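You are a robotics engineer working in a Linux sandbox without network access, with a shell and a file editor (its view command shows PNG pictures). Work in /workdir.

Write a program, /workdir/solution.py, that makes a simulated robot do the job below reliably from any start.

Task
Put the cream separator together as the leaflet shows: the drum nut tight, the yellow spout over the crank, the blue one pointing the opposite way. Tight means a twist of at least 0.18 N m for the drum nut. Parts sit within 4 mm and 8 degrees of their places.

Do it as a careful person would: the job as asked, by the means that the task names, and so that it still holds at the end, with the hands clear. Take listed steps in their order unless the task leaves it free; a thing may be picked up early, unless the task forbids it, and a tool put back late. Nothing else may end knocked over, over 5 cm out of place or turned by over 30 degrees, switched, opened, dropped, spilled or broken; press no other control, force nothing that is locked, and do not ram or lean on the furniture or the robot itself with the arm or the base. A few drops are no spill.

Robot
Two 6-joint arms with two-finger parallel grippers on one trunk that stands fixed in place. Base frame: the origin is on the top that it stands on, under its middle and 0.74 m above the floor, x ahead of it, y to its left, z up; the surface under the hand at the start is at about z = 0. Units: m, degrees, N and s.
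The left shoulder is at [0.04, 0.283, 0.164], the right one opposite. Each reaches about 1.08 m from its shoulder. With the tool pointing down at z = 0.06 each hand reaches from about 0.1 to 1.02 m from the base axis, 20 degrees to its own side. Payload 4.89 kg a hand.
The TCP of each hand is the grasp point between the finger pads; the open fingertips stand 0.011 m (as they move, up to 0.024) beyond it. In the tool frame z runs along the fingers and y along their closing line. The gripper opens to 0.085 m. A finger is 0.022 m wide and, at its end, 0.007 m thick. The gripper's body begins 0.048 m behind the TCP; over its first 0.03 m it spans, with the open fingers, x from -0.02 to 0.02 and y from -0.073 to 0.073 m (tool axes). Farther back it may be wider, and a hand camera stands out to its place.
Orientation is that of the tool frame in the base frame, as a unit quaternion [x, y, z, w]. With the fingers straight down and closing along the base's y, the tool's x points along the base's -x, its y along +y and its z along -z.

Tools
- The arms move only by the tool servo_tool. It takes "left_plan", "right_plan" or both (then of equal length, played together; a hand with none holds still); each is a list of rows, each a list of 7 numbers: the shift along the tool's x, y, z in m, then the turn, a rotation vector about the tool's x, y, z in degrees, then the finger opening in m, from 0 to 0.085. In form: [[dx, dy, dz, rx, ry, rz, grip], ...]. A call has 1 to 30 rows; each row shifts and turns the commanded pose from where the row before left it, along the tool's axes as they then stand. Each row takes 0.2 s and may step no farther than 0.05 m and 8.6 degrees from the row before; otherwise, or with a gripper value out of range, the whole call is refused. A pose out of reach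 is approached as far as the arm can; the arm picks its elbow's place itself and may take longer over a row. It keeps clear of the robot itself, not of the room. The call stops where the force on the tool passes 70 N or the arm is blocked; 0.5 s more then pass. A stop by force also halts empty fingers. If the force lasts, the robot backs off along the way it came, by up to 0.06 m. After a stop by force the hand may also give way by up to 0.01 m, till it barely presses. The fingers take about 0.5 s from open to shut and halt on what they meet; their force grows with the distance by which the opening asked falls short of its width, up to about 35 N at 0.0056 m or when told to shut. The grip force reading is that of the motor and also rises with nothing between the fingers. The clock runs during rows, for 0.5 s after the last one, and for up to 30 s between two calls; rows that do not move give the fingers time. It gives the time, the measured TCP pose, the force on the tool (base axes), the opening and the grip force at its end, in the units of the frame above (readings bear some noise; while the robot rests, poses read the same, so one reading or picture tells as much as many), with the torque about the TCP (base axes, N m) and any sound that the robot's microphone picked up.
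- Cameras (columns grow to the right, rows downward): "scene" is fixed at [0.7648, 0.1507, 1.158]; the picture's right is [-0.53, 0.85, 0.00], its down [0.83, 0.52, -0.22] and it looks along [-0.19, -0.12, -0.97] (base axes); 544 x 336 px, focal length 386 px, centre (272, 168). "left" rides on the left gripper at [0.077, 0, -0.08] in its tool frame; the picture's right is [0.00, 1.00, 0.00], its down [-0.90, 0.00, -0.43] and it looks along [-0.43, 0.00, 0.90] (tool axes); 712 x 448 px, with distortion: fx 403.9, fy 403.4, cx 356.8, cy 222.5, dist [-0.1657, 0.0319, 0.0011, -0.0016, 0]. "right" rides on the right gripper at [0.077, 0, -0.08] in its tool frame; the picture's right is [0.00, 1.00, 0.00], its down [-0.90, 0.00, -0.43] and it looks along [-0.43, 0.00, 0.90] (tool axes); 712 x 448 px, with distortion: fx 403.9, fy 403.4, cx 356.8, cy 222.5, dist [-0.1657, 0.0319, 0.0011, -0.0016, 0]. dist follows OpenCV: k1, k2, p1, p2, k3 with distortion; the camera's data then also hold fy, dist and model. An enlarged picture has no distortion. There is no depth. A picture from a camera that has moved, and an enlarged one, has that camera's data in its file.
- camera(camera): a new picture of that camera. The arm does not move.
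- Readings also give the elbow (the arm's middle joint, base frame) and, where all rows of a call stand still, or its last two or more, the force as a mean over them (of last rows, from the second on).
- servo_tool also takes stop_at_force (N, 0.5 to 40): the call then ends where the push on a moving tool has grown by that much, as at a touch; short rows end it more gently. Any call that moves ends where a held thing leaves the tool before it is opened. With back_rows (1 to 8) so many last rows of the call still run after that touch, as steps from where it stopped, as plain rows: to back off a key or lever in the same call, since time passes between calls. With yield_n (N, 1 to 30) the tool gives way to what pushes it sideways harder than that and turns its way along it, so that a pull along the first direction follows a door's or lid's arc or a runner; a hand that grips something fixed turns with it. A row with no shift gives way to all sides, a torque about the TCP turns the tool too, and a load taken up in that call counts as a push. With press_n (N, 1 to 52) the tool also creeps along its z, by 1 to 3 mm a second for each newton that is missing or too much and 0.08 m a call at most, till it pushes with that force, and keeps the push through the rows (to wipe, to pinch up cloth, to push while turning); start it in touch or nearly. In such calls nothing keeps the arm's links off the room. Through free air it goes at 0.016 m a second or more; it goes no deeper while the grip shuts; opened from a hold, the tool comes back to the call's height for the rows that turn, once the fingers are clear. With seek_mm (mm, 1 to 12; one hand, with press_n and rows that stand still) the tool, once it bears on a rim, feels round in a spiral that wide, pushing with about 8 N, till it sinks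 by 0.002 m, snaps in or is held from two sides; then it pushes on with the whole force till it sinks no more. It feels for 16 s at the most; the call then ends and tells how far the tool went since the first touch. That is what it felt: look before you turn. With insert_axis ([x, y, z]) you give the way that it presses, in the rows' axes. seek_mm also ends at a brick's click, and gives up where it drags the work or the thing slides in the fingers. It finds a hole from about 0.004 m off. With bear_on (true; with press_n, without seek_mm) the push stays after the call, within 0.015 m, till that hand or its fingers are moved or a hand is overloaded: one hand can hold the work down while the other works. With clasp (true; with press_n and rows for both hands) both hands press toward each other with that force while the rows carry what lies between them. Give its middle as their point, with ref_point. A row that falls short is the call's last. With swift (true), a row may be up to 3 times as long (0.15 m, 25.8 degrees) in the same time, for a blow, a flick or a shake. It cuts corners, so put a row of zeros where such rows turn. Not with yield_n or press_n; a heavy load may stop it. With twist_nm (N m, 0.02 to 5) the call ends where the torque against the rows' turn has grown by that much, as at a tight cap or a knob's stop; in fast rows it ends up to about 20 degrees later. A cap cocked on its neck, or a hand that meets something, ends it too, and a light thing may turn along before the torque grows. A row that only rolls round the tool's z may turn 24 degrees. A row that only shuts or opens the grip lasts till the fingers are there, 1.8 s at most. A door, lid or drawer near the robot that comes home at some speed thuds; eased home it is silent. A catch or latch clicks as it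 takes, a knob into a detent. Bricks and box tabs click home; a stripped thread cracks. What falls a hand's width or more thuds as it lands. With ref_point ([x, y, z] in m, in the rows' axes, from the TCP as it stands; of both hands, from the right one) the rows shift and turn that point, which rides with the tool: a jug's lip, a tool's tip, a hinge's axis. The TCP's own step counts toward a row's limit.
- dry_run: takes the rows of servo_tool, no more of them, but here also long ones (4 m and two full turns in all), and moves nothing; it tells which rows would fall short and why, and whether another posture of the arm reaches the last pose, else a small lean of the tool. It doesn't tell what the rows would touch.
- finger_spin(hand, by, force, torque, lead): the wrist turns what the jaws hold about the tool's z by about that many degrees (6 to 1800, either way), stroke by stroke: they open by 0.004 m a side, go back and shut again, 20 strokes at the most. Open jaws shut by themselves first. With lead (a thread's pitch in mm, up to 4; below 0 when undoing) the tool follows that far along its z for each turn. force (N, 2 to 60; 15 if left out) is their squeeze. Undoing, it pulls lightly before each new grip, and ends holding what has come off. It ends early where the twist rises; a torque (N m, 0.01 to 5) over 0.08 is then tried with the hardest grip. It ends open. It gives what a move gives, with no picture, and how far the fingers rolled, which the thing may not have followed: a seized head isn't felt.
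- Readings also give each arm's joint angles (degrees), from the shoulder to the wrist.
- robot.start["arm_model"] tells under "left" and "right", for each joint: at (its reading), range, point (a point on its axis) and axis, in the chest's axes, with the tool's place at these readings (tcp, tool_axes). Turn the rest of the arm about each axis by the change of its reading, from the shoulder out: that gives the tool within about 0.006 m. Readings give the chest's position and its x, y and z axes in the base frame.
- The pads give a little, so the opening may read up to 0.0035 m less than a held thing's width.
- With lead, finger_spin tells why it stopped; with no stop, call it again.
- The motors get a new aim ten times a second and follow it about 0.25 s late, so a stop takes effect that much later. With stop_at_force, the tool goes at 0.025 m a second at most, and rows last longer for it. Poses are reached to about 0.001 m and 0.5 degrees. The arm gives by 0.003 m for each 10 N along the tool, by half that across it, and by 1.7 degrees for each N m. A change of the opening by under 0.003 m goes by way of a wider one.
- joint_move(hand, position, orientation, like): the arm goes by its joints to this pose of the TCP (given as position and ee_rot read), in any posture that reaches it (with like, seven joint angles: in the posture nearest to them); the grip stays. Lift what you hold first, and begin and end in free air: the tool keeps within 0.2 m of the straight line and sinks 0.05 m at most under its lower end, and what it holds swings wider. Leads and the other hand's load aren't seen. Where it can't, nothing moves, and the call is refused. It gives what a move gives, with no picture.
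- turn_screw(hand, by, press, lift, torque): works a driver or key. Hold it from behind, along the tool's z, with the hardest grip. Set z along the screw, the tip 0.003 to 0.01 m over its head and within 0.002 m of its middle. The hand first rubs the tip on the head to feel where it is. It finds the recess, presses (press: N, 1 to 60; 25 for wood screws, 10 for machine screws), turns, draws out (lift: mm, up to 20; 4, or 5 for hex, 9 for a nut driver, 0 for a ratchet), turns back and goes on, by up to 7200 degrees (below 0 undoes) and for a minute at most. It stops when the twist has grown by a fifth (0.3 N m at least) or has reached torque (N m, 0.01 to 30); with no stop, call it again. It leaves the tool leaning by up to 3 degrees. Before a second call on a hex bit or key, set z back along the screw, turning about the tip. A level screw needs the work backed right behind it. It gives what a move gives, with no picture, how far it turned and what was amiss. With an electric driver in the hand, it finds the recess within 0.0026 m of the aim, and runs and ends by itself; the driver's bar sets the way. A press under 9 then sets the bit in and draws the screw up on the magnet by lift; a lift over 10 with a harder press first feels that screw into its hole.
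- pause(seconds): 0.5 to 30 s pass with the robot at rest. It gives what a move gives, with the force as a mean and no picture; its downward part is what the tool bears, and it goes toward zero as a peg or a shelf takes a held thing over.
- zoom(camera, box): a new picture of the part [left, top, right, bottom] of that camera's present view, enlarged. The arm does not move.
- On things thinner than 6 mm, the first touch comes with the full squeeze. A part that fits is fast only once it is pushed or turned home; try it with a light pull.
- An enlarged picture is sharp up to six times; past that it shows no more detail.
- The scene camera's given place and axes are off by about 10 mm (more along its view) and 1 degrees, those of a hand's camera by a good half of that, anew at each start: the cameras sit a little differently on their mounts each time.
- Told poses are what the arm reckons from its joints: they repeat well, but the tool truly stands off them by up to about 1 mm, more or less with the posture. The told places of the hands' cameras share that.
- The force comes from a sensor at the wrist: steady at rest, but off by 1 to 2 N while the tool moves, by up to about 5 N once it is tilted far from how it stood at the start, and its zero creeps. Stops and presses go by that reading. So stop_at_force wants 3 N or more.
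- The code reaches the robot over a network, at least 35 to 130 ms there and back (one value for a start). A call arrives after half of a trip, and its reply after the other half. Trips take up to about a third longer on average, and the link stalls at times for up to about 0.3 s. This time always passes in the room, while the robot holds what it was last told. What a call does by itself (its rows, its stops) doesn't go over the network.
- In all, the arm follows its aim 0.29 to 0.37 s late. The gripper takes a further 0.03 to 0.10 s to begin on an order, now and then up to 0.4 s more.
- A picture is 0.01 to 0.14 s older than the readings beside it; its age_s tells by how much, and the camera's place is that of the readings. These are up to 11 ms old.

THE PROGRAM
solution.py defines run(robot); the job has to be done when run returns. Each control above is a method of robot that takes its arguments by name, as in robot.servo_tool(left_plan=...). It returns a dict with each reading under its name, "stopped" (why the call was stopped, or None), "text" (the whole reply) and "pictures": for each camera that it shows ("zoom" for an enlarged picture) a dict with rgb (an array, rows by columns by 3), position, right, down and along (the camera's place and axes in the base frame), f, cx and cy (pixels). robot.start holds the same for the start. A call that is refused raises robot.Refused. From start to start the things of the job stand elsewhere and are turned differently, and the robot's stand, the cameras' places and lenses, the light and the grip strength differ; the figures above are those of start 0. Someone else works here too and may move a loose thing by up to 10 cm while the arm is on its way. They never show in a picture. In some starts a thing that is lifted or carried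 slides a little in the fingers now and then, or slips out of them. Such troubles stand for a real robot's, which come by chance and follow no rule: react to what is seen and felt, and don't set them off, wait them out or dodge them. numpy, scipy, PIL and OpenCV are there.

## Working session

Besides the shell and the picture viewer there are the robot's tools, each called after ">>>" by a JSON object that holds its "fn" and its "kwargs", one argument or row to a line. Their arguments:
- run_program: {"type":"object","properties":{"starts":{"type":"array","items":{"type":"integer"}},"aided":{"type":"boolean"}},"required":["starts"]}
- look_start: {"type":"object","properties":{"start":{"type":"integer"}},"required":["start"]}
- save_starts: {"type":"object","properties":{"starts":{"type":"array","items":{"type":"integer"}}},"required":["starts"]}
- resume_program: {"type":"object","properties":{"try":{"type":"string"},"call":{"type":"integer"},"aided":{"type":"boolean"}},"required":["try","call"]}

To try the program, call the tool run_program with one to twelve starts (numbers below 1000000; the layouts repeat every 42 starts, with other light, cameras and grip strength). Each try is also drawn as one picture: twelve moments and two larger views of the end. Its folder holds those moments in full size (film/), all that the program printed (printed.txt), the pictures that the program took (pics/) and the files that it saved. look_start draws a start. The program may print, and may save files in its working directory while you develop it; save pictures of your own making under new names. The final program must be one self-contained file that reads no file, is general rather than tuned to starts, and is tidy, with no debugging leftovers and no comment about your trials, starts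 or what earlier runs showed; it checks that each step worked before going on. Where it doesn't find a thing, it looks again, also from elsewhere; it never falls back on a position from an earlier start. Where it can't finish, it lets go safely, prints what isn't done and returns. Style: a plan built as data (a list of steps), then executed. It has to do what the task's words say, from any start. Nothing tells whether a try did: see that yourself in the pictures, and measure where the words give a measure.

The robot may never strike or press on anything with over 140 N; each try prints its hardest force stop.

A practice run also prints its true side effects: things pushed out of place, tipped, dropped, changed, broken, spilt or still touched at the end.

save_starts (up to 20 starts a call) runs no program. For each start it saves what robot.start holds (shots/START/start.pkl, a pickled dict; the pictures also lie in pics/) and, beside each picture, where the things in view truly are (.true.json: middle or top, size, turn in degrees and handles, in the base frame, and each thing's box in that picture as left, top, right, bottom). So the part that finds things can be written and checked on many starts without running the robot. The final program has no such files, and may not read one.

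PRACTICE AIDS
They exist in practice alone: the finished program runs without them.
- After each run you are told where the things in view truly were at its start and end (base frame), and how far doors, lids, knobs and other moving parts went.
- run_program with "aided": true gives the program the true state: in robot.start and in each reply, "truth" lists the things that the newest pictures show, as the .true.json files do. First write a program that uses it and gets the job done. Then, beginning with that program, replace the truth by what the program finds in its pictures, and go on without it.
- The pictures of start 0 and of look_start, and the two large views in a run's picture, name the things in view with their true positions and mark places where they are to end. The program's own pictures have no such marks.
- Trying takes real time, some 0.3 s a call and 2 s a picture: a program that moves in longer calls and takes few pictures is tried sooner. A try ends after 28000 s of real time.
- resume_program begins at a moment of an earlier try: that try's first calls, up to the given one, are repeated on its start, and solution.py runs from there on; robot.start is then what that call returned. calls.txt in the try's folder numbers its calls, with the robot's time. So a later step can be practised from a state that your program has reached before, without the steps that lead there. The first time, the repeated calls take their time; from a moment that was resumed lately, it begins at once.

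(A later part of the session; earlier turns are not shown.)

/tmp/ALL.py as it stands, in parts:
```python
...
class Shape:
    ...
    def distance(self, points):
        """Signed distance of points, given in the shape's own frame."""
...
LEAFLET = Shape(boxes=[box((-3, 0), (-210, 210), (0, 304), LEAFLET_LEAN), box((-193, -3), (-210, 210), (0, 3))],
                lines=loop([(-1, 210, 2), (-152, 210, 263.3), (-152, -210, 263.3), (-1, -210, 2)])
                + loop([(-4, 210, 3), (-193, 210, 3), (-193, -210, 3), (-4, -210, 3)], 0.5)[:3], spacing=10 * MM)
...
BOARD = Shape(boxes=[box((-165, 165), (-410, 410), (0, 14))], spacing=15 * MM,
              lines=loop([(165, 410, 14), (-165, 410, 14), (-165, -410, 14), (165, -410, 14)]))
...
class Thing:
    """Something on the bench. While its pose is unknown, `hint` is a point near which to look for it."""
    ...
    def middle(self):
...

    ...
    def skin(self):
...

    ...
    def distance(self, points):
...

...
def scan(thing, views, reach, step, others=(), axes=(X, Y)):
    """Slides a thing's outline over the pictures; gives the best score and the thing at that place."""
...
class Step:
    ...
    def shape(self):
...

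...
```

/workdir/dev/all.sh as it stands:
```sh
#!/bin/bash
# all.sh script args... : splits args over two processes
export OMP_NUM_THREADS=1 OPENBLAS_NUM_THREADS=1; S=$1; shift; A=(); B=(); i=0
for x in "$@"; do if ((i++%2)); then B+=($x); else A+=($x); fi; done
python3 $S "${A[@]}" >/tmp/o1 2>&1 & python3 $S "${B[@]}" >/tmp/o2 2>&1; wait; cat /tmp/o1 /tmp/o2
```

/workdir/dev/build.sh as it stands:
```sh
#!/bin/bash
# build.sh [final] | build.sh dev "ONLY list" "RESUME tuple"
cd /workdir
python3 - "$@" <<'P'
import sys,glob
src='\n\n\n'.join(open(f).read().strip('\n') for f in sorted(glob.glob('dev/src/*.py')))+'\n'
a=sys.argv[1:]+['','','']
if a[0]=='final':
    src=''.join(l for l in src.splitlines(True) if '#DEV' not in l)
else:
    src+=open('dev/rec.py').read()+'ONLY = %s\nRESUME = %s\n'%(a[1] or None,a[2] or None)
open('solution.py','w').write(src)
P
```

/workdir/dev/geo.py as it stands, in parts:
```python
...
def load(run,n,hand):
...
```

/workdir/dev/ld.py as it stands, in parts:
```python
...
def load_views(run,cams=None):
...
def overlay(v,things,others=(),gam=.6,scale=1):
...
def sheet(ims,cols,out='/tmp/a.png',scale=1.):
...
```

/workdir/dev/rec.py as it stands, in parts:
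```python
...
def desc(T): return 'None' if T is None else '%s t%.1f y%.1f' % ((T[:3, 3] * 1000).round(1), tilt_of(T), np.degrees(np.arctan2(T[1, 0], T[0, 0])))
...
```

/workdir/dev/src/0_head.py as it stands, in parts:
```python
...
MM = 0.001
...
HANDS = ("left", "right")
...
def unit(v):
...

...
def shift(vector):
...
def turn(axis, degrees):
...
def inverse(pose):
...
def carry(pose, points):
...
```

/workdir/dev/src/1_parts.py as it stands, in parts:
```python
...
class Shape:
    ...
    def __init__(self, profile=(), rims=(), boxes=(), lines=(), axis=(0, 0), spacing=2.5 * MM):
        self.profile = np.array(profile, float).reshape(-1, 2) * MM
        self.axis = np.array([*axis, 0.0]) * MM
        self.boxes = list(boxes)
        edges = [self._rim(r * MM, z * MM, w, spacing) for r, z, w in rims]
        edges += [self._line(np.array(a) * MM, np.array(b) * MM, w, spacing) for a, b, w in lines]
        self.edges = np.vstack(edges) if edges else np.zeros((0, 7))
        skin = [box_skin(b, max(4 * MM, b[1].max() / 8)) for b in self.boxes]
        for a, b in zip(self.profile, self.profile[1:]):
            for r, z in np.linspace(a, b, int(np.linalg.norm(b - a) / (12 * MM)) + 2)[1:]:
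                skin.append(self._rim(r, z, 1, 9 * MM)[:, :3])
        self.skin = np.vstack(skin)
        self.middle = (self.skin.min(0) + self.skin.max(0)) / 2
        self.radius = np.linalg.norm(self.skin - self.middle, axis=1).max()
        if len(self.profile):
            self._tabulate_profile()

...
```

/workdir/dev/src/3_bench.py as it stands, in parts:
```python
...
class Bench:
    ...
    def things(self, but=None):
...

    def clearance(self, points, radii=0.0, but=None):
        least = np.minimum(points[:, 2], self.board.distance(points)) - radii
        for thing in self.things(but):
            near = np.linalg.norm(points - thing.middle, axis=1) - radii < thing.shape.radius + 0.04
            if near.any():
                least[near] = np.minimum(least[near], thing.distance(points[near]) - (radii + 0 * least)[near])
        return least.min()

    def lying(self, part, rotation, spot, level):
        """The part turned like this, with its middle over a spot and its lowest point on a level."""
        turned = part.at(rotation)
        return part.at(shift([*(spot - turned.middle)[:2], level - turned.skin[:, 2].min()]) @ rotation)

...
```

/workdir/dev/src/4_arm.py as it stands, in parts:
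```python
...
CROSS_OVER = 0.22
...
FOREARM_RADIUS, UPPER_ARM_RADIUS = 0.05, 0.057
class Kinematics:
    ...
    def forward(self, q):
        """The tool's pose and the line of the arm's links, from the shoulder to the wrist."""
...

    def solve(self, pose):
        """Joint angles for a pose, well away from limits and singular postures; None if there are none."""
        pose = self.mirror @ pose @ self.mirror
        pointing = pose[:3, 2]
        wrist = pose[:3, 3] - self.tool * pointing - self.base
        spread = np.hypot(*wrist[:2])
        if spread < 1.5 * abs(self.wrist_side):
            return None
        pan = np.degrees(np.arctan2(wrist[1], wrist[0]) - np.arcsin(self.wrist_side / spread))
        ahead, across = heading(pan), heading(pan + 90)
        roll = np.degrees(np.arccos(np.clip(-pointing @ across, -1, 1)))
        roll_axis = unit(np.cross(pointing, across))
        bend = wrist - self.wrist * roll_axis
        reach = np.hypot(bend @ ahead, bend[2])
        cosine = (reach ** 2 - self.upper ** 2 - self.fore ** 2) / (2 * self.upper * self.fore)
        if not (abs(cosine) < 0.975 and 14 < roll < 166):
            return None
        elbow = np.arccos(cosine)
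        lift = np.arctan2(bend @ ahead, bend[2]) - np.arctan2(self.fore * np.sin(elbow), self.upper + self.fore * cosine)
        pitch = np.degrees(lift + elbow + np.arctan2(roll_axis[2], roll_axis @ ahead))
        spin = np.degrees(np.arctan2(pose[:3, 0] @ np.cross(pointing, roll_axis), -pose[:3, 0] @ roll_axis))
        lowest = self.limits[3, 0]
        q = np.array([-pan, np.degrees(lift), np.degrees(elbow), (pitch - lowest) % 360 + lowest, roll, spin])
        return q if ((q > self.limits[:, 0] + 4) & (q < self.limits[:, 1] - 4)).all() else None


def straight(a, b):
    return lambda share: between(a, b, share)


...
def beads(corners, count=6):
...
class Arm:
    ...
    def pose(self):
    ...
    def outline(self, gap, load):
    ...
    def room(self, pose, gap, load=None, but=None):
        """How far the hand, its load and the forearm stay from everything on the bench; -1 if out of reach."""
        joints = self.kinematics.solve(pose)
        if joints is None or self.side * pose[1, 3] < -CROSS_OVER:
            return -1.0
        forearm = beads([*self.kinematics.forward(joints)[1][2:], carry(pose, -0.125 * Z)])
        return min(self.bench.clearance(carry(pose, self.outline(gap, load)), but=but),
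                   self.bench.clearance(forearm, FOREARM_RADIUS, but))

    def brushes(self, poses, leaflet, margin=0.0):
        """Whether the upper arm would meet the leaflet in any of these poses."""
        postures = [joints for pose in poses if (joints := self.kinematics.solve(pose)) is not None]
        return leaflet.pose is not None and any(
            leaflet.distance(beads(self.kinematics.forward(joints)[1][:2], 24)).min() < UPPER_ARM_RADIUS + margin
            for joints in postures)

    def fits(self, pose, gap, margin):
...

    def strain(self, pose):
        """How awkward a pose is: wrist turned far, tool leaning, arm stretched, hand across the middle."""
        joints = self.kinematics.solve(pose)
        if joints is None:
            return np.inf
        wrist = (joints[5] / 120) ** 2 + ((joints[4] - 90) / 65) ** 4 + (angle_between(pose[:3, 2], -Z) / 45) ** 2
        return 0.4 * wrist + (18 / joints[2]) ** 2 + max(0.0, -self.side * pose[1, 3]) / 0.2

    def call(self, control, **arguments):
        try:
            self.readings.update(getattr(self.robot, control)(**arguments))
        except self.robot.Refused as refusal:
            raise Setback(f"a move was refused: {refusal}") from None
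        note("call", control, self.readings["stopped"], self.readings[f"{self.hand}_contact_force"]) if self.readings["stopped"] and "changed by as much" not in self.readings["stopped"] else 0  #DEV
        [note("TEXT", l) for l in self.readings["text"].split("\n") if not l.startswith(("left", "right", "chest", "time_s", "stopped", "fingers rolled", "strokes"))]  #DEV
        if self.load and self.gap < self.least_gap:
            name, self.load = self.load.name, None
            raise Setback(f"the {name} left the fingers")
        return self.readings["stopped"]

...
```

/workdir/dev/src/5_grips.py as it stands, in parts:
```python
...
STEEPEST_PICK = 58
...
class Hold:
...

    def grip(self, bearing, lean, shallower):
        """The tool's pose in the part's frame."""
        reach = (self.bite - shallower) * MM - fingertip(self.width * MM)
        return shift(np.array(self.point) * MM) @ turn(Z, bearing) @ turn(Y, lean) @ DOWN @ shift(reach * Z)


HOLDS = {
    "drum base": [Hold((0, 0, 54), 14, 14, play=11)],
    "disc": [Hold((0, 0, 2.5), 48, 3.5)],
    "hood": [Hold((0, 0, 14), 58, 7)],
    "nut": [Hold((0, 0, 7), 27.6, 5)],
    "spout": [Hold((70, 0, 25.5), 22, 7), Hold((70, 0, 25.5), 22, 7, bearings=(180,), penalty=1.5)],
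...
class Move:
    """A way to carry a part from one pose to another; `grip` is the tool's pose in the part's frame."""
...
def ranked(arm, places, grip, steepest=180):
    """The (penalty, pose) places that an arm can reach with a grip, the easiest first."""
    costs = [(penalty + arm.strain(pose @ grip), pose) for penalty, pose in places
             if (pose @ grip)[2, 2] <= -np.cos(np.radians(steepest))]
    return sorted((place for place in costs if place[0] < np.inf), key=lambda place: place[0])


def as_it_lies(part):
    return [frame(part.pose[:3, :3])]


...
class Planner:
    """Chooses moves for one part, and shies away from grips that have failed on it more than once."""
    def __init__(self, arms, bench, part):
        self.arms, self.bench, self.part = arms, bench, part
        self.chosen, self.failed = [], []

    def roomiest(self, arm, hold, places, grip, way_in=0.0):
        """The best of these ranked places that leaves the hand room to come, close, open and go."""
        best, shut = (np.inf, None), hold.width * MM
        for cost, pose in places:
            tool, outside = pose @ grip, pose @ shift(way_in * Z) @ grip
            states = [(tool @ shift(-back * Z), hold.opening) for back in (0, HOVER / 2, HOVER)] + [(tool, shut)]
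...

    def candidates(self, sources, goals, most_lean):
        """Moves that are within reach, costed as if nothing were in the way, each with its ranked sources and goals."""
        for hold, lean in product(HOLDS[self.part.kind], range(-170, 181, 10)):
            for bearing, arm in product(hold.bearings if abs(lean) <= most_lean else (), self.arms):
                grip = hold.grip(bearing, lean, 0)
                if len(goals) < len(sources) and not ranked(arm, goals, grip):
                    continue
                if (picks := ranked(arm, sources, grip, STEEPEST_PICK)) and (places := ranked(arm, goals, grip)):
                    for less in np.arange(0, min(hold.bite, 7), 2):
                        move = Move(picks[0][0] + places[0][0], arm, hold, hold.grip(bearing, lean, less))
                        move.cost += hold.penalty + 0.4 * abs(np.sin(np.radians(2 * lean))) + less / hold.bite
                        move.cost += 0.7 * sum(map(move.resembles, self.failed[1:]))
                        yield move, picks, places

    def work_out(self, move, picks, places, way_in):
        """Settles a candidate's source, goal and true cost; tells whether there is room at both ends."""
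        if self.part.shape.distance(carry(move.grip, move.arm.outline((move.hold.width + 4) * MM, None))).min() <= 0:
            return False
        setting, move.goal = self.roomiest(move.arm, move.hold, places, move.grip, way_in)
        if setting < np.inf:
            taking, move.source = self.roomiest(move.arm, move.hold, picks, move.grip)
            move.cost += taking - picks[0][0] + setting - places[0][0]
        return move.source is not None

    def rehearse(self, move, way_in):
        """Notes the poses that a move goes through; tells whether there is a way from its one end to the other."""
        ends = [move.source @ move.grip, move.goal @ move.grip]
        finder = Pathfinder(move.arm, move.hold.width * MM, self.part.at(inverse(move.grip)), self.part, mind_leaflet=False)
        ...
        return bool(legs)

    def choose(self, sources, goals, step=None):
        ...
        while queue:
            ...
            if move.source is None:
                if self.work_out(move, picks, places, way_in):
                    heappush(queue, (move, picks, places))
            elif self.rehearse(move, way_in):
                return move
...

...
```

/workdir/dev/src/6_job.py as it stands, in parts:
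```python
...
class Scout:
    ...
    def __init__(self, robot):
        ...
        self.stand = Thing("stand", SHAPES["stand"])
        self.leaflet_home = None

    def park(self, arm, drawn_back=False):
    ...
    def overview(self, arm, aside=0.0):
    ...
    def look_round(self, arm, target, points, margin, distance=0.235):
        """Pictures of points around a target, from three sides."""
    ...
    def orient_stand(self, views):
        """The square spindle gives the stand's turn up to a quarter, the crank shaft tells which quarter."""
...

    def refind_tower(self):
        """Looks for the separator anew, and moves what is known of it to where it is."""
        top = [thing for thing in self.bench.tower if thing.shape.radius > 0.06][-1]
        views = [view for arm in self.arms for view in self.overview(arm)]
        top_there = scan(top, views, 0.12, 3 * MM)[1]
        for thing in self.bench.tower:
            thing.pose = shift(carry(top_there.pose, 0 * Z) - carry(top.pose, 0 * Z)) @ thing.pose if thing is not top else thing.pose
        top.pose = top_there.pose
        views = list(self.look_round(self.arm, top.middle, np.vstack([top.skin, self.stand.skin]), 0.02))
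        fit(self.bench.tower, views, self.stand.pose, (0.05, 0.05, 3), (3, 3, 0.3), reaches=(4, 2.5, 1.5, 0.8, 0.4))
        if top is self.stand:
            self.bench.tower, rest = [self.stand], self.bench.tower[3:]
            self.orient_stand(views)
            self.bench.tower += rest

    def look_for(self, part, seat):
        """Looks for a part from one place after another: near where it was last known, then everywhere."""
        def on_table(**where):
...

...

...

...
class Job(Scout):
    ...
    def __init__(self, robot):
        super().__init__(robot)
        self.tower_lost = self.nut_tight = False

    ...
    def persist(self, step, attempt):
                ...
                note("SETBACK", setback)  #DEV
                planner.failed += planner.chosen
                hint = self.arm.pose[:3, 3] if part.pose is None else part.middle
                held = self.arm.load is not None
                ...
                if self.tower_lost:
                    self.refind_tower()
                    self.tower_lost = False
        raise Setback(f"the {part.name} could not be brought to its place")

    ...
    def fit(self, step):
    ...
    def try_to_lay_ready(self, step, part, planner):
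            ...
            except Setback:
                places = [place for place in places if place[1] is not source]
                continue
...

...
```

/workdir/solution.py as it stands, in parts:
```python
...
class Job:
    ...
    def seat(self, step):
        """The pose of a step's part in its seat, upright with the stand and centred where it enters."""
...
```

```bash
cd /workdir; kill -- -$(cat /tmp/bash_jobs.1000/6c8f0c70a226/pid); cp dev/src/4_arm.py /tmp/4_old.py; python3 - <<'E'
p='dev/src/4_arm.py'; s=open(p).read()
a=s.index("    def solve(self, pose):"); b=s.index("def straight(a, b):")
s=s[:a]+'''    def solve(self, poses):
        """Joint angles for one or many poses; NaN where there are none well away from limits and singular postures."""
        dot = lambda a, b: (a * b).sum(-1)
        poses = self.mirror @ poses @ self.mirror
        sideways, pointing = poses[..., :3, 0], poses[..., :3, 2]
        wrist = poses[..., :3, 3] - self.tool * pointing - self.base
        spread = np.maximum(np.hypot(wrist[..., 0], wrist[..., 1]), abs(self.wrist_side))
        pan = np.arctan2(wrist[..., 1], wrist[..., 0]) - np.arcsin(self.wrist_side / spread)
        ahead, across = (np.cos(angle)[..., None] * X + np.sin(angle)[..., None] * Y for angle in (pan, pan + np.pi / 2))
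        roll = np.arccos(np.clip(-dot(pointing, across), -1, 1))
        roll_axis = unit(np.cross(pointing, across))
        bend = wrist - self.wrist * roll_axis
        cosine = (dot(bend, ahead) ** 2 + bend[..., 2] ** 2 - self.upper ** 2 - self.fore ** 2) / (2 * self.upper * self.fore)
        elbow = np.arccos(np.clip(cosine, -1, 1))
        lift = np.arctan2(dot(bend, ahead), bend[..., 2]) - np.arctan2(self.fore * np.sin(elbow), self.upper + self.fore * cosine)
        pitch, lowest = lift + elbow + np.arctan2(roll_axis[..., 2], dot(roll_axis, ahead)), np.radians(self.limits[3, 0])
        spin = np.arctan2(dot(sideways, np.cross(pointing, roll_axis)), -dot(sideways, roll_axis))
        q = np.degrees(np.stack([-pan, lift, elbow, (pitch - lowest) % (2 * np.pi) + lowest, roll, spin], -1))
        sound = (spread > 1.5 * abs(self.wrist_side)) & (np.abs(cosine) < 0.975) & (np.abs(q[..., 4] - 90) < 76)
        sound &= ((q > self.limits[:, 0] + 4) & (q < self.limits[:, 1] - 4)).all(-1)
        return np.where(sound[..., None], q, np.nan)


'''+s[b:]
s=s.replace("        if joints is None or self.side * pose[1, 3] < -CROSS_OVER:","        if np.isnan(joints[0]) or self.side * pose[1, 3] < -CROSS_OVER:")
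s=s.replace('''        postures = [joints for pose in poses if (joints := self.kinematics.solve(pose)) is not None]
        return leaflet.pose is not None and any(
            leaflet.distance(beads(self.kinematics.forward(joints)[1][:2], 24)).min() < UPPER_ARM_RADIUS + margin
            for joints in postures)
''','''        return leaflet.pose is not None and any(
            leaflet.distance(beads(self.kinematics.forward(joints)[1][:2], 24)).min() < UPPER_ARM_RADIUS + margin
            for joints in self.kinematics.solve(np.array(poses)) if not np.isnan(joints[0]))
''')
a=s.index("    def strain(self, pose):"); b=s.index("    def call(self")
s=s[:a]+'''    def strain(self, poses):
        """How awkward poses are: wrist turned far, tool leaning, arm stretched, hand across the middle. NaN if out of reach."""
        _, _, elbow, _, roll, spin = self.kinematics.solve(poses).T
        lean = np.degrees(np.arccos(np.clip(-poses[:, 2, 2], -1, 1)))
        wrist = (spin / 120) ** 2 + ((roll - 90) / 65) ** 4 + (lean / 45) ** 2
        return 0.4 * wrist + (18 / elbow) ** 2 + np.maximum(0.0, -self.side * poses[:, 1, 3]) / 0.2

'''+s[b:]
open(p,'w').write(s)
p='dev/src/5_grips.py'; s=open(p).read()
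a=s.index("    costs = [(penalty + arm.strain"); b=s.index("def as_it_lies")
s=s[:a]+'''    tools = np.array([pose for _, pose in places]).reshape(-1, 4, 4) @ grip
    upright = np.flatnonzero(tools[:, 2, 2] <= -np.cos(np.radians(steepest)))
    costs = [(places[i][0] + strain, places[i][1]) for i, strain in zip(upright, arm.strain(tools[upright])) if strain < np.inf]
    return sorted(costs, key=lambda place: place[0])


'''+s[b:]
s=s.replace('''                if len(goals) < len(sources) and not ranked(arm, goals, grip):
                    continue
''','')
open(p,'w').write(s)
E
grep -n "solve(" dev/src/*.py; export OMP_NUM_THREADS=1; python3 -m cProfile -s cumtime dev/p1b.py 0 2>&1 | head -40 | cut -c1-150
```

```text
dev/src/2_vision.py:203:            change += np.linalg.solve(matrix, vector)
dev/src/4_arm.py:43:    def solve(self, poses):
dev/src/4_arm.py:113:        joints = self.kinematics.solve(pose)
dev/src/4_arm.py:124:            for joints in self.kinematics.solve(np.array(poses)) if not np.isnan(joints[0]))
dev/src/4_arm.py:131:        _, _, elbow, _, roll, spin = self.kinematics.solve(poses).T
dev/src/4_arm.py:187:                  like=np.insert(self.kinematics.solve(goal), 2, 0.0).tolist())
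dev/src/4_arm.py:252:        first, last = kinematics.solve(a), kinematics.solve(b)
0 yaw 89  LEAF(0.33,0.00) >crank:l5.0 d[-0. -1. -0.] up0.0 z0.0 crank:l2.5 d[-0.  -0.8 -0.6] up-0.4 z0.9 crank:l2.8 d[-0.3  0.  -0.9] up1.0 z0.0 LEAF(
         77077839 function calls (76846129 primitive calls) in 166.998 seconds

   Ordered by: cumulative time

   ncalls  tottime  percall  cumtime  percall filename:lineno(function)
    386/1    0.008    0.000  167.007  167.007 {built-in method builtins.exec}
        1    0.000    0.000  167.006  167.006 p1b.py:1(<module>)
       14    0.000    0.000  164.869   11.776 ALL:1556(persist)
       53    0.036    0.001  152.496    2.877 ALL:1157(choose)
    45218    0.479    0.000  147.002    0.003 ALL:850(room)
        1    0.000    0.000  146.717  146.717 ALL:1738(lay_ready)
        2    0.015    0.007  146.717   73.358 ALL:1721(try_to_lay_ready)
     7013    0.052    0.000  135.310    0.019 ALL:1138(work_out)
    29497    0.028    0.000  134.953    0.005 {built-in method builtins.all}
     6880    0.822    0.000  130.094    0.019 ALL:1113(roomiest)
    83049   24.657    0.000  127.656    0.002 ALL:589(clearance)
    64133    0.100    0.000  121.270    0.002 ALL:1120(<genexpr>)
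  5007688   65.944    0.000   65.944    0.000 {method 'reduce' of 'numpy.ufunc' objects}
  2123545   10.617    0.000   62.075    0.000 _linalg.py:2623(norm)
       21    0.000    0.000   44.039    2.097 ALL:1189(decide)
    22/21    0.003    0.000   44.034    2.097 ALL:1174(next_move)
   322597    0.371    0.000   42.061    0.000 ALL:335(distance)
   329610   11.190    0.000   41.707    0.000 ALL:154(distance)
       66    0.006    0.000   22.418    0.340 ALL:1007(route)
     6369    0.011    0.000   19.755    0.003 ALL:979(room)
       13    0.000    0.000   18.152    1.396 ALL:1701(fit)
       13    0.001    0.000   18.152    1.396 ALL:1679(try_to_fit)
      198    0.001    0.000   14.631    0.074 ALL:1014(<genexpr>)
      264    0.021    0.000   14.629    0.055 ALL:994(ways_out)
      132    0.001    0.000   14.629    0.111 ALL:1011(<lambda>)
     2403    0.011    0.000   14.564    0.006 ALL:982(clear)
    79686    3.815    0.000   13.940    0.000 ALL:782(solve)
     6761    0.007    0.000   13.658    0.002 ALL:983(<genexpr>)
   352407    0.148    0.000   13.599    0.000 {method 'max' of 'numpy.ndarray' objects}
       42    0.001    0.000   13.504    0.322 ALL:913(travel)
   352407    0.088    0.000   13.452    0.000 _methods.py:41(_amax)
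  2491885   11.660    0.000   11.962    0.000 ALL:54(carry)
       24    0.002    0.000    9.445    0.394 ALL:1148(rehearse)
   213833    2.457    0.000    8.069    0.000 numeric.py:1556(cross)
```

```bash
cd /workdir; python3 - <<'E'
p='dev/src/3_bench.py'; s=open(p).read()
a=s.index("    def clearance(self"); b=s.index("    def lying(self")
s=s[:a]+'''    def clearance(self, points, but=None, reach=0.04):
        """How far the nearest of the points is from the table and all on it; anything beyond the reach is as good."""
        low, high = points.min(0), points.max(0)
        least = min(reach, low[2])
        for thing in (self.board, *self.things(but)):
            middle, half = thing.middle, np.abs(thing.pose[:3, :3]) @ thing.shape.half + max(least, 0)
            if (middle - half < high).all() and (middle + half > low).all():
                least = thing.distance(points[(np.abs(points - middle) < half).all(1)]).min(initial=least)
        return least

'''+s[b:]
open(p,'w').write(s)
p='dev/src/1_parts.py'; s=open(p).read()
s=s.replace("        self.middle = (self.skin.min(0) + self.skin.max(0)) / 2\n","        self.middle, self.half = (self.skin.min(0) + self.skin.max(0)) / 2, np.ptp(self.skin, axis=0) / 2\n")
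open(p,'w').write(s)
p='dev/src/4_arm.py'; s=open(p).read()
s=s.replace('''        return min(self.bench.clearance(carry(pose, self.outline(gap, load)), but=but),
                   self.bench.clearance(forearm, FOREARM_RADIUS, but))''','''        return min(self.bench.clearance(carry(pose, self.outline(gap, load)), but),
                   self.bench.clearance(forearm, but, 2 * FOREARM_RADIUS) - FOREARM_RADIUS)''')
open(p,'w').write(s)
p='dev/src/5_grips.py'; s=open(p).read()
a=s.index("    def candidates(self"); b=s.index("    def rehearse(self")
s=s[:a]+'''    def candidates(self, sources, goals, most_lean):
        """Moves that are within reach, costed as if nothing were in the way, each with its ranked sources and goals."""
        for hold, lean in product(HOLDS[self.part.kind], range(-170, 181, 10)):
            for bearing in hold.bearings if abs(lean) <= most_lean else ():
                grip = hold.grip(bearing, lean)
                for arm in self.arms:
                    if (picks := ranked(arm, sources, grip, STEEPEST_PICK)) and (places := ranked(arm, goals, grip)):
                        move = Move(picks[0][0] + places[0][0], arm, hold, grip)
                        move.cost += hold.penalty + 0.4 * abs(np.sin(np.radians(2 * lean)))
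                        move.cost += 0.7 * sum(map(move.resembles, self.failed[1:]))
                        yield move, picks, places

    def work_out(self, move, picks, places, way_in):
        """A candidate with its source, goal and true cost, for each depth of its grip that there is room for."""
        arm, hold = move.arm, move.hold
        for shallower in np.arange(0, min(hold.bite, 7), 2)[::-1]:
            grip = move.grip @ shift(-shallower * MM * Z)
            if self.part.shape.distance(carry(grip, arm.outline((hold.width + 4) * MM, None))).min() <= 0:
                break
            setting, goal = self.roomiest(arm, hold, places, grip, way_in)
            taking, source = self.roomiest(arm, hold, picks if goal is not None else [], grip)
            if source is None:
                break
            cost = move.cost + taking - picks[0][0] + setting - places[0][0] + shallower / hold.bite
            yield Move(cost, arm, hold, grip, source, goal)

'''+s[b:]
s=s.replace('''                if self.work_out(move, picks, places, way_in):
                    heappush(queue, (move, picks, places))
''','''                for worked_out in self.work_out(move, picks, places, way_in):
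                    heappush(queue, (worked_out, picks, places))
''')
s=s.replace('''    def grip(self, bearing, lean, shallower):''','''    def grip(self, bearing, lean):''').replace("reach = (self.bite - shallower) * MM - fingertip","reach = self.bite * MM - fingertip")
open(p,'w').write(s)
E
grep -n "clearance(" dev/src/*.py; export OMP_NUM_THREADS=1; cat > /tmp/prof.py <<'E'
src=open('/workdir/dev/p1b.py').read()
pre,post=src.split("for arg in sys.argv[1:]:")
exec(pre)
_c=Planner.choose
def choose(s,sources,goals,step=None):
    t=time.time(); m=_c(s,sources,goals,step)
    if s.part.kind=='crank': print('choose',len(sources),len(goals),bool(step),'%.1fs'%(time.time()-t),m.arm and (m.arm.hand,round(m.cost,1),desc(m.source),'->',desc(m.goal)))
    return m
Planner.choose=choose
exec("for arg in sys.argv[1:]:"+post)
E
python3 /tmp/prof.py 0
```

```text
dev/src/3_bench.py:49:    def clearance(self, points, but=None, reach=0.04):
dev/src/3_bench.py:93:                if self.clearance(spot + around, but=part) > 0.021:
dev/src/4_arm.py:117:        return min(self.bench.clearance(carry(pose, self.outline(gap, load)), but),
dev/src/4_arm.py:118:                   self.bench.clearance(forearm, but, 2 * FOREARM_RADIUS) - FOREARM_RADIUS)
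choose 97 3 True 6.5s ('left', np.float64(4.2), '[566.  195.8  18.1] tilt 25.6 yaw 150.0', '->', '[495.9  -5.   72.2] tilt 90.0 yaw -154.4')
choose 1 1 False 0.3s None
choose 48 1 False 0.6s None
choose 96 3 True 6.4s ('left', np.float64(4.3), '[566.5 225.8  18.1] tilt 25.6 yaw 150.0', '->', '[495.9  -5.   72.2] tilt 90.0 yaw -154.4')
choose 1 1 False 0.2s None
choose 48 1 False 0.6s None
choose 95 3 True 6.3s ('left', np.float64(4.3), '[514.  225.8  18.1] tilt 25.6 yaw 30.0', '->', '[495.9  -5.   72.2] tilt 90.0 yaw -154.4')
choose 1 1 False 0.2s None
choose 48 1 False 0.4s None
choose 94 3 True 6.2s ('left', np.float64(4.3), '[509.9 241.   18.1] tilt 25.6 yaw 0.0', '->', '[495.9  -5.   72.2] tilt 90.0 yaw -154.4')
choose 1 1 False 0.2s None
choose 48 1 False 1.0s ('left', np.float64(2.5), '[558.3 272.4  23.5] tilt 90.0 yaw -61.0', '->', '[509.9 241.   18.1] tilt 25.6 yaw 0.0')
choose 1 1 False 0.4s ('left', np.float64(1.0), '[609.7 -80.2  23. ] tilt 90.0 yaw 89.0', '->', '[558.3 272.4  23.5] tilt 90.0 yaw -61.0')
choose 0 1 False 0.1s None
choose 0 1 False 0.1s None
choose 97 3 True 6.0s ('left', np.float64(4.2), '[566.  195.8  18.1] tilt 25.6 yaw 150.0', '->', '[495.9  -5.   72.2] tilt 90.0 yaw -154.4')
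choose 1 1 False 0.3s None
choose 48 1 False 0.6s None
choose 96 3 True 6.3s ('left', np.float64(4.3), '[566.5 225.8  18.1] tilt 25.6 yaw 150.0', '->', '[495.9  -5.   72.2] tilt 90.0 yaw -154.4')
choose 1 1 False 0.3s None
choose 48 1 False 0.6s None
choose 95 3 True 6.4s ('left', np.float64(4.3), '[514.  225.8  18.1] tilt 25.6 yaw 30.0', '->', '[495.9  -5.   72.2] tilt 90.0 yaw -154.4')
choose 1 1 False 0.2s None
choose 48 1 False 0.4s None
choose 94 3 True 6.0s ('left', np.float64(4.3), '[509.9 241.   18.1] tilt 25.6 yaw 0.0', '->', '[495.9  -5.   72.2] tilt 90.0 yaw -154.4')
choose 1 1 False 0.4s ('left', np.float64(2.5), '[558.3 272.4  23.5] tilt 90.0 yaw -61.0', '->', '[509.9 241.   18.1] tilt 25.6 yaw 0.0')
choose 0 1 False 0.1s None
choose 1 3 True 1.1s ('left', np.float64(2.8), '[509.9 241.   18.1] tilt 25.6 yaw 0.0', '->', '[495.9  -5.   72.2] tilt 90.0 yaw -154.4')
choose 0 3 True 0.1s None
0 yaw 89  LEAF(0.33,0.00) >crank:l5.0 d[-0. -1. -0.] up0.0 z0.0 crank:l2.5 d[-0.  -0.8 -0.6] up-0.4 z0.9 crank:l2.8 d[-0.3  0.  -0.9] up1.0 z0.0 LEAF(0.31,-0.12) 66s
```

```bash
cd /workdir; python3 - <<'E'
p='dev/src/6_job.py'; s=open(p).read()
s=s.replace("places = [place for place in places if place[1] is not source]","places = [place for place in places if not np.allclose(place[1][:3, :3], source[:3, :3])]")
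a=s.index("    def refind_tower(self):"); b=s.index("    def look_for(self")
s=s[:a]+'''    def refind_tower(self):
        """Looks for the separator anew, and moves what is known of it to where it is."""
        tower = self.bench.tower
        top = [thing for thing in tower if thing.shape.radius > 0.06][-1]
        views = [view for arm in self.arms for view in self.overview(arm)]
        displacement = scan(top, views, 0.12, 3 * MM)[1].pose @ inverse(top.pose)
        for thing in tower:
            thing.pose = displacement @ thing.pose
        views = list(self.look_round(self.arm, top.middle, np.vstack([top.skin, self.stand.skin]), 0.02))
        fit(tower, views, self.stand.pose, (0.05, 0.05, 3), (3, 3, 0.3), reaches=(4, 2.5, 1.5, 0.8, 0.4))
        if top is self.stand:
            self.bench.tower = [self.stand]
            self.orient_stand(views)
            self.bench.tower += tower[3:]
        self.tower_lost = False

'''+s[b:]
s=s.replace("        self.leaflet_home = None\n","        self.leaflet_home, self.tower_lost = None, False\n").replace("self.tower_lost = self.nut_tight = False","self.nut_tight = False")
s=s.replace('''                    self.refind_tower()
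                    self.tower_lost = False
''','''                    self.refind_tower()
''')
s=s.replace("                planner.failed += planner.chosen\n","                planner.blame()\n")
open(p,'w').write(s)
p='dev/src/5_grips.py'; s=open(p).read()
s=s.replace('''        self.chosen, self.failed = [], []

''','''        self.chosen, self.failed = [], []

    def blame(self):
        """Notes that the last move chosen has failed."""
        self.chosen, self.failed = [], self.failed + self.chosen

''')
open(p,'w').write(s)
E
time dev/all.sh dev/p1b.py $(seq 0 19) | sed 's/LEAF/L/g; s/crank://g'
```

```text
0 yaw 89  L(0.33,0.00) >l5.0 d[-0. -1. -0.] up0.0 z0.0 l2.5 d[-0.  -0.8 -0.6] up-0.4 z0.9 l2.8 d[-0.3  0.  -0.9] up1.0 z0.0 L(0.31,-0.12) 53s
2 yaw 91  L(0.31,0.00) l0.6 d[-0.  -1.  -0.2] up0.0 z0.0 L(0.31,-0.04) l3.7 d[-0. -1.  0.] up1.0 z0.0 L(0.31,-0.10) 17s
4 yaw -23  L(0.36,0.00) r0.2 d[-0. -1.  0.] up0.0 z0.0 r4.4 d[-0.  -0.6 -0.8] up1.0 z0.0 L(0.35,-0.05) 16s
6 yaw 90  L(0.30,0.00) L(0.32,-0.08) l3.7 d[-0.  -0.9 -0.5] up-0.4 z0.9 l2.8 d[-0.3  0.  -0.9] up1.0 z0.0 L(0.29,0.00) 18s
8 yaw -2  L(0.31,0.00) L(0.32,0.04) r4.1 d[-0.  -0.9 -0.3] up1.0 z0.0 L(0.28,-0.10) 15s
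10 yaw -5  L(0.35,0.00) L(0.35,0.04) r4.2 d[-0.  -0.9 -0.3] up1.0 z0.0 L(0.34,-0.04) 12s
12 yaw 90  L(0.36,0.00) >l4.7 d[-0.  -1.  -0.2] up0.0 z0.0 l2.5 d[-0.  -0.6 -0.8] up-0.4 z0.9 l2.8 d[-0.3  0.  -0.9] up1.0 z0.0 L(0.34,0.00) 60s
14 yaw -106  L(0.36,0.00) >r4.6 d[-0. -1. -0.] up0.0 z0.0 r2.3 d[-0.  -0.8 -0.6] up-0.4 z0.9 r3.6 d[-0.3 -0.2 -0.9] up1.0 z0.0 L(0.33,-0.06) 74s
16 yaw 89  L(0.37,0.00) >l5.3 d[-0. -1.  0.] up0.0 z0.0 L(0.37,-0.04) l2.6 d[-0.  -0.6 -0.8] up-0.4 z0.9 l2.8 d[-0.3  0.  -0.9] up1.0 z0.0 L(0.33,-0.16) 44s
18 yaw 90  L(0.36,0.00) L(0.37,-0.12) >l7.6 d[-0.  -0.9 -0.3] up0.0 z0.0 l3.3 d[-0.  -0.6 -0.8] up-0.4 z0.9 L(0.37,0.00) l2.8 d[-0.3  0.  -0.9] up1.0 z0.0 L(0.37,-0.06) 42s
1 yaw -90  L(0.32,0.00) L(0.32,0.08) r4.0 d[-0.  -0.8 -0.6] up-0.4 z0.9 r2.3 d[-0.2  0.  -1. ] up1.0 z0.0 L(0.31,-0.14) 15s
3 yaw 89  L(0.37,0.00) L(0.37,-0.08) l3.2 d[-0.  -0.9 -0.5] up-0.4 z0.9 l2.3 d[-0.2  0.  -1. ] up1.0 z0.0 L(0.34,0.10) 16s
5 yaw -9  L(0.32,0.00) >l4.2 d[-0. -1.  0.] up0.0 z0.0 l2.2 d[-0.  -0.6 -0.8] up-0.4 z0.9 l3.7 d[ 0.   0.8 -0.6] up1.0 z0.0 L(0.29,0.05) 26s
7 yaw 90  L(0.30,0.00) L(0.26,0.04) L(0.33,-0.04) >l7.3 d[-0.  -1.  -0.2] up0.0 z0.0 l2.9 d[-0.  -0.6 -0.8] up-0.4 z0.9 l2.7 d[-0.3  0.  -0.9] up1.0 z0.0 L(0.31,-0.14) 85s
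9 yaw 89  L(0.36,0.00) >l5.0 d[-0. -1. -0.] up0.0 z0.0 l2.7 d[-0.  -0.8 -0.6] up-0.4 z0.9 l2.6 d[-0.3  0.  -0.9] up1.0 z0.0 L(0.34,-0.10) 23s
11 yaw 92  L(0.31,0.00) L(0.31,-0.08) l3.4 d[-0.  -0.8 -0.6] up-0.4 z0.9 L(0.31,0.00) l2.8 d[-0.3  0.  -0.9] up1.0 z0.0 L(0.31,-0.03) 35s
13 yaw 6  L(0.36,0.00) r3.1 d[-0.  -1.  -0.2] up1.0 z0.0 L(0.35,-0.12) 10s
15 yaw 89  L(0.36,0.00) >l5.2 d[-0.  -1.  -0.2] up0.0 z0.0 L(0.36,-0.04) l2.5 d[-0.  -0.6 -0.8] up-0.4 z0.9 l2.9 d[-0.3  0.  -0.9] up1.0 z0.0 L(0.34,-0.05) 93s
17 yaw 90  L(0.36,0.00) >l4.8 d[-0. -1. -0.] up0.0 z0.0 l2.5 d[-0.  -0.8 -0.6] up-0.4 z0.9 l2.3 d[-0.2  0.  -1. ] up1.0 z0.0 L(0.34,-0.02) 22s
19 yaw 99  L(0.32,0.00) L(0.32,-0.08) l4.3 d[-0.  -0.9 -0.5] up1.0 z0.0 L(0.29,-0.12) 15s
real	5m52.380s
user	11m27.075s
sys	0m0.170s
```

```bash
cd /workdir
dev/build.sh dev; python3 -c "import ast;ast.parse(open('solution.py').read())"; python3 -m pyflakes solution.py 2>/dev/null | head
```

```text
(no output)
```

>>> {"fn": "run_program", "kwargs": {
  "starts": [0,8]
}}

```text
start 0: the program ran to its end; ended at 353 s after 111 calls; force stops 0; side effects: none; picture: runs/013_start0/film.png
truly, at the start (base frame, m): separator stand middle [0.495, -0.058, 0.071], turned 89.0 degrees; drum base middle [0.695, 0.372, 0.041], turned -64.0 degrees; cone disc middle [0.612, 0.075, 0.028], turned 89.0 degrees; cone disc middle [0.612, 0.155, 0.028], turned 89.0 degrees; cone disc middle [0.613, 0.235, 0.028], turned 89.0 degrees; cone disc middle [0.614, 0.315, 0.028], turned 89.0 degrees; drum hood middle [0.503, 0.134, 0.036], turned 92.0 degrees; skim milk spout middle [0.433, -0.263, 0.033], turned -91.0 degrees; cream spout middle [0.568, -0.354, 0.033], turned -88.0 degrees; float chamber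 middle [0.649, -0.182, 0.042], turned -96.0 degrees; milk float middle [0.659, -0.461, 0.028], turned 0.0 degrees; separator milk bowl middle [0.462, 0.346, 0.046], turned -68.0 degrees; separator crank middle [0.641, -0.062, 0.023], turned 89.0 degrees; drum nut middle [0.547, -0.485, 0.007], turned -4.0 degrees; separator board middle [0.535, -0.059, 0.019], turned 89.0 degrees; cream separator leaflet middle [0.215, -0.138, 0.133], turned 98.0 degrees
truly, at the end (base frame, m): separator stand middle [0.495, -0.058, 0.071], turned 89.0 degrees; drum base middle [0.695, 0.372, 0.041], turned -64.0 degrees; cone disc middle [0.612, 0.075, 0.028], turned 89.0 degrees; cone disc middle [0.612, 0.155, 0.028], turned 89.0 degrees; cone disc middle [0.613, 0.235, 0.028], turned 89.0 degrees; cone disc middle [0.614, 0.315, 0.028], turned 89.0 degrees; drum hood middle [0.503, 0.134, 0.036], turned 92.0 degrees; skim milk spout middle [0.433, -0.263, 0.033], turned -91.0 degrees; cream spout middle [0.568, -0.354, 0.033], turned -88.0 degrees; float chamber middle [0.649, -0.182, 0.042], turned -96.0 degrees; milk float middle [0.659, -0.461, 0.028], turned 0.0 degrees; separator milk bowl middle [0.462, 0.346, 0.046], turned -68.0 degrees; separator crank middle [0.641, -0.062, 0.023], turned 89.0 degrees; drum nut middle [0.547, -0.485, 0.007], turned -4.0 degrees; cream separator leaflet middle [0.212, -0.139, 0.133], turned 98.0 degrees
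Setback: the drum base is not where it was.
Not done: fit drum base, fit disc 1, fit disc 2, fit disc 3, fit disc 4, fit hood, fit nut, fit blue spout, lay ready crank, fit yellow spout, fit chamber, fit float, fit bowl, fit crank, inspect (the drum base is nowhere to be seen).
REAL 1021 s, in calls 373 s

start 8: the program ran to its end; ended at 130 s after 60 calls; force stops 0; side effects: none; picture: runs/013_start8/film.png
truly, at the start (base frame, m): separator stand middle [0.442, -0.048, 0.071], turned -2.0 degrees; drum base middle [0.513, 0.087, 0.055], turned 57.0 degrees; cone disc middle [0.595, 0.035, 0.028], turned 90.0 degrees; cone disc middle [0.595, 0.115, 0.028], turned 90.0 degrees; cone disc middle [0.595, 0.195, 0.028], turned 90.0 degrees; cone disc middle [0.595, 0.275, 0.028], turned 90.0 degrees; drum hood middle [0.515, 0.354, 0.022], turned -179.0 degrees; skim milk spout middle [0.42, -0.305, 0.033], turned -90.0 degrees; cream spout middle [0.52, -0.4, 0.033], turned 90.0 degrees; float chamber middle [0.626, -0.221, 0.042], turned -76.0 degrees; milk float middle [0.426, -0.467, 0.028], turned -70.0 degrees; separator milk bowl middle [0.386, 0.25, 0.046], turned 172.0 degrees; separator crank middle [0.626, -0.101, 0.023], turned 90.0 degrees; drum nut middle [0.612, -0.537, 0.007], turned -111.0 degrees; separator board middle [0.52, -0.1, 0.019], turned 90.0 degrees; cream separator leaflet middle [0.181, -0.109, 0.133], turned 96.0 degrees
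truly, at the end (base frame, m): separator stand middle [0.442, -0.048, 0.071], turned -2.0 degrees; drum base middle [0.513, 0.087, 0.055], turned 57.0 degrees; cone disc middle [0.595, 0.035, 0.028], turned 90.0 degrees; cone disc middle [0.595, 0.115, 0.028], turned 90.0 degrees; cone disc middle [0.595, 0.195, 0.028], turned 90.0 degrees; cone disc middle [0.595, 0.275, 0.028], turned 90.0 degrees; drum hood middle [0.515, 0.354, 0.022], turned -179.0 degrees; skim milk spout middle [0.42, -0.305, 0.033], turned -90.0 degrees; cream spout middle [0.52, -0.4, 0.033], turned 90.0 degrees; float chamber middle [0.626, -0.221, 0.042], turned -76.0 degrees; milk float middle [0.426, -0.467, 0.028], turned -70.0 degrees; separator milk bowl middle [0.386, 0.25, 0.046], turned 172.0 degrees; separator crank middle [0.626, -0.101, 0.023], turned 90.0 degrees; drum nut middle [0.612, -0.537, 0.007], turned -111.0 degrees; cream separator leaflet middle [0.181, -0.109, 0.133], turned 96.0 degrees
Setback: the leaflet is not where it was.
Setback: the leaflet is not where it was.
Setback: the leaflet is not where it was.
Setback: the leaflet is not where it was.
Not done: make room, fit drum base, fit disc 1, fit disc 2, fit disc 3, fit disc 4, fit hood, fit nut, fit blue spout, lay ready crank, fit yellow spout, fit chamber, fit float, fit bowl, fit crank, inspect (the leaflet could not be moved).
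REAL 236 s, in calls 166 s
```

```bash
cd /workdir; cat runs/013_start0/notes.txt | cut -c1-200; echo; cat runs/013_start8/notes.txt | cut -c1-200; cat dev/v2.py
```

```text
  0   0s ==== STEP survey
 13  21s calibrated right 0.81 stand [495.1 -58.7  14. ] t0.0 y-0.0
 26  47s calibrated left 0.78 stand [495.2 -58.7  14. ] t0.0 y0.0
 26  47s quarters [-0.5   1.13 -1.11 -0.78]
 29  55s leaflet leaflet [ 309.6 -125.4   -0. ] t0.0 y7.9 [0.41 1.57]
 29  55s stand stand [495.2 -58.6  14. ] t0.1 y89.4 board board [537.8 127.5  -0. ] t0.0 y-0.8
 29  55s search bowl False 0.76 bowl [462.4 346.3  15. ] t0.7 y-0.0
 29  55s search blue spout False 0.71 blue spout [ 433.3 -228.2   13.9] t0.3 y-90.6
 29  55s search yellow spout False 0.36 yellow spout [ 567.4 -316.2   11.9] t8.8 y-26.8
 29  55s search chamber False 0.56 chamber [ 649.2 -181.3   14.4] t0.3 y-0.0
 29  55s search hood False 0.67 hood [503.4 134.4  14.6] t0.3 y-0.0
 29  55s search drum base False 0.34 drum base [690.4 368.9  12.4] t0.4 y-0.0
 29  55s search disc 1 False 0.63 disc 1 [614.3 315.   19.5] t0.4 y-0.0
 29  55s search disc 2 False 0.62 disc 2 [613.3 235.1  19.6] t0.6 y-0.0
 29  55s search disc 3 False 0.61 disc 3 [612.5 155.2  19.6] t0.4 y-0.0
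 29  55s search disc 4 False 0.57 disc 4 [611.7  75.2  19.5] t0.3 y-0.0
 29  55s search float False 0.53 float [ 663.3 -467.1    0.5] t0.8 y0.0
 29  55s search crank False 0.49 crank [610.4 -80.3  23.5] t88.6 y89.2
 29  55s search nut False 0.12 nut [ 550.6 -308.8   -1.7] t0.5 y0.0
 29  55s ==== STEP make room
 31  89s leaflet leaflet [ 310.4 -121.1   -0.2] t0.0 y7.8 [0.4  0.62]
 37 102s leaflet leaflet [327.9  -2.8  -0.4] t0.1 y0.4 [0.43 0.54]
 37 102s ==== STEP fit drum base
 37 102s move drum base True left 0.37 d [ 0.  0. -1.] to [495.1 -58.6 113.5] t0.1 y-40.6
 40 114s glance drum base 0.31 d[-1.1  3.  -4.2] r[0.3 0.5 0. ]
 43 119s glance drum base 0.25 d[ 1.9  0.6 -3.3] r[ 0.3 -1.4 -0. ]
 43 119s SETBACK the drum base is not where it was
 49 131s search drum base False 0.18 drum base [692.1 384.8  13.6] t0.5 y0.0
 49 131s search drum base True 0.12 drum base [613.4 173.4  47.7] t111.1 y-103.3
 51 144s search drum base False 0.13 drum base [691.8 384.5  13.4] t0.4 y0.0
 51 144s search drum base True 0.17 drum base [548.6 213.7  46.3] t90.3 y-5.2
 64 176s search drum base False 0.27 drum base [ 565.8 -317.     2.4] t1.8 y0.0
 64 176s search drum base True 0.24 drum base [ 455.  -218.1   23.4] t48.8 y-70.7
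 70 218s search tower drum base 0.05 drum base [492.6 -58.5 118. ] t1.7 y89.3
 84 241s search drum base False 0.29 drum base [ 565.5 -318.1    2.6] t2.2 y0.0
 84 241s search drum base True 0.23 drum base [ 456.3 -231.7   26.1] t49.7 y-83.1
 98 292s search drum base False 0.26 drum base [ 565.4 -317.7    2.5] t1.5 y0.0
 98 292s search drum base True 0.18 drum base [ 450.4 -209.9   21.8] t48.5 y-48.9
 98 292s ==== STEP empty hands
100 325s ==== STEP put leaflet back
104 336s leaflet leaflet [327.9  -3.   -0.5] t0.1 y0.1 [0.43 0.64]
110 349s leaflet leaflet [ 308.  -124.3    0.2] t0.3 y8.5 [0.38 0.63]
110 349s ==== STEP stand clear

  0   0s ==== STEP survey
 13  20s calibrated right 0.83 stand [440.7 -48.1  14. ] t0.0 y-0.0
 26  45s calibrated left 0.85 stand [440.8 -48.2  14. ] t0.0 y-0.0
 26  45s quarters [-0.65 -1.22 -0.69  0.95]
 29  53s leaflet leaflet [276.7 -99.4   0.3] t0.0 y5.6 [0.35 1.5 ]
 29  53s stand stand [440.7 -48.1  14. ] t0.0 y-1.8 board board [ 519.  -100.2   -0.3] t0.0 y-0.0
 29  53s search bowl False 0.91 bowl [385.5 249.7  13.7] t0.0 y0.0
 29  53s search blue spout False 0.79 blue spout [ 419.5 -270.1   13.7] t0.2 y-89.9
 29  53s search yellow spout False 0.8 yellow spout [ 519.5 -435.3   13.8] t0.3 y90.0
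 29  53s search chamber False 0.67 chamber [ 625.7 -221.    14. ] t0.3 y0.0
 29  53s search hood False 0.68 hood [514.  353.8  -0.2] t0.4 y-0.0
 29  53s search drum base False 0.62 drum base [512.8  86.8  14. ] t0.2 y-0.0
 29  53s search disc 1 False 0.67 disc 1 [594.7 114.9  19. ] t0.1 y0.0
 29  53s search disc 2 False 0.67 disc 2 [594.4 275.   18.9] t0.3 y0.0
 29  53s search disc 3 False 0.67 disc 3 [594.6 194.9  18.9] t0.3 y0.0
 29  53s search disc 4 False 0.66 disc 4 [594.8  34.9  18.9] t0.0 y-0.0
 29  53s search float False 0.6 float [ 425.6 -467.3   13.7] t0.6 y-0.0
 29  53s search crank False 0.57 crank [ 595.  -120.3   23. ] t88.9 y89.9
 29  53s search nut False 0.67 nut [ 611.6 -537.4   -0.1] t0.8 y0.0
 29  53s ==== STEP make room
 31  86s leaflet leaflet [277.2 -98.    0.3] t0.0 y6.6 [0.26 0.63]
 31  86s SETBACK the leaflet is not where it was
 36  93s leaflet leaflet [276.7 -99.4   0.3] t0.0 y5.6 [0.36 1.5 ]
 38  97s leaflet leaflet [277.  -98.6   0.3] t0.0 y6.5 [0.26 0.63]
 38  97s SETBACK the leaflet is not where it was
 43 103s leaflet leaflet [276.6 -99.3   0.3] t0.0 y5.6 [0.34 1.5 ]
 45 107s leaflet leaflet [277.1 -98.8   0.3] t0.0 y6.6 [0.26 0.63]
 45 107s SETBACK the leaflet is not where it was
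 50 114s leaflet leaflet [276.9 -99.4   0.3] t0.0 y5.5 [0.35 1.5 ]
 52 118s leaflet leaflet [277.1 -98.6   0.3] t0.0 y6.7 [0.28 0.65]
 52 118s SETBACK the leaflet is not where it was
 57 124s leaflet leaflet [276.7 -99.3   0.3] t0.0 y5.6 [0.35 1.5 ]
 57 124s ==== STEP empty hands
 59 128s ==== STEP put leaflet back
 59 128s ==== STEP stand clear
# v2.py run call... : overlay of the program's belief on its pictures
exec(open('/workdir/dev/ld.py').read())
run=sys.argv[1]; calls=[int(x) for x in sys.argv[2:]]
V,cams,T,L=load_views(run); S=pickle.load(open(f'/workdir/runs/{run}/states.pkl','rb')); ims=[]
for v in V:
    if v.call in calls:
        nxt=[k for k in S if isinstance(k,int) and k>v.call]; s=S[v.call]
        m,o,l=s['arms'][HANDS.index(v.hand)]; v.camera.mount=m
        th=[Thing(n,SHAPES[k],p) for n,k,p in s['tower']+s['loose'] if p is not None]
        if l: th.append(Thing(l[0],SHAPES[l[1]],v.tool@l[2]))
        ims.append(overlay(v,th))
sheet(ims,2)
```

```bash
cd /workdir; cat > /tmp/v.py <<'E'
exec(open('/workdir/dev/ld.py').read())
def views(run):
    V,cams,T,L=load_views(run); S=pickle.load(open(f'/workdir/runs/{run}/states.pkl','rb')); s=S['make room']
    for h,a in zip(HANDS,s['arms']): cams[h].mount=a[0]
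    return V,s
V,s=views('013_start0'); print([(v.call,v.hand) for v in V[:20]])
b=Thing('board',BOARD,shift([.535,-.059,0])@turn(Z,-1))
ims=[overlay(v,[b]) for v in V[:4]+V[7:11]]
sheet(ims,3,scale=.62)
V,s=views('013_start8'); lf=Thing('leaflet',LEAFLET,s['fixtures'][0][2])
sheet([overlay(v,[lf]) for v in V[14:17]],3,out='/tmp/b.png',scale=.7)
E
python3 /tmp/v.py
```

```text
[(3, 'right'), (4, 'right'), (6, 'right'), (7, 'right'), (9, 'right'), (11, 'right'), (13, 'right'), (16, 'left'), (17, 'left'), (19, 'left'), (20, 'left'), (22, 'left'), (24, 'left'), (26, 'left'), (28, 'left'), (29, 'right'), (31, 'left'), (37, 'left'), (40, 'left'), (43, 'left')]
```

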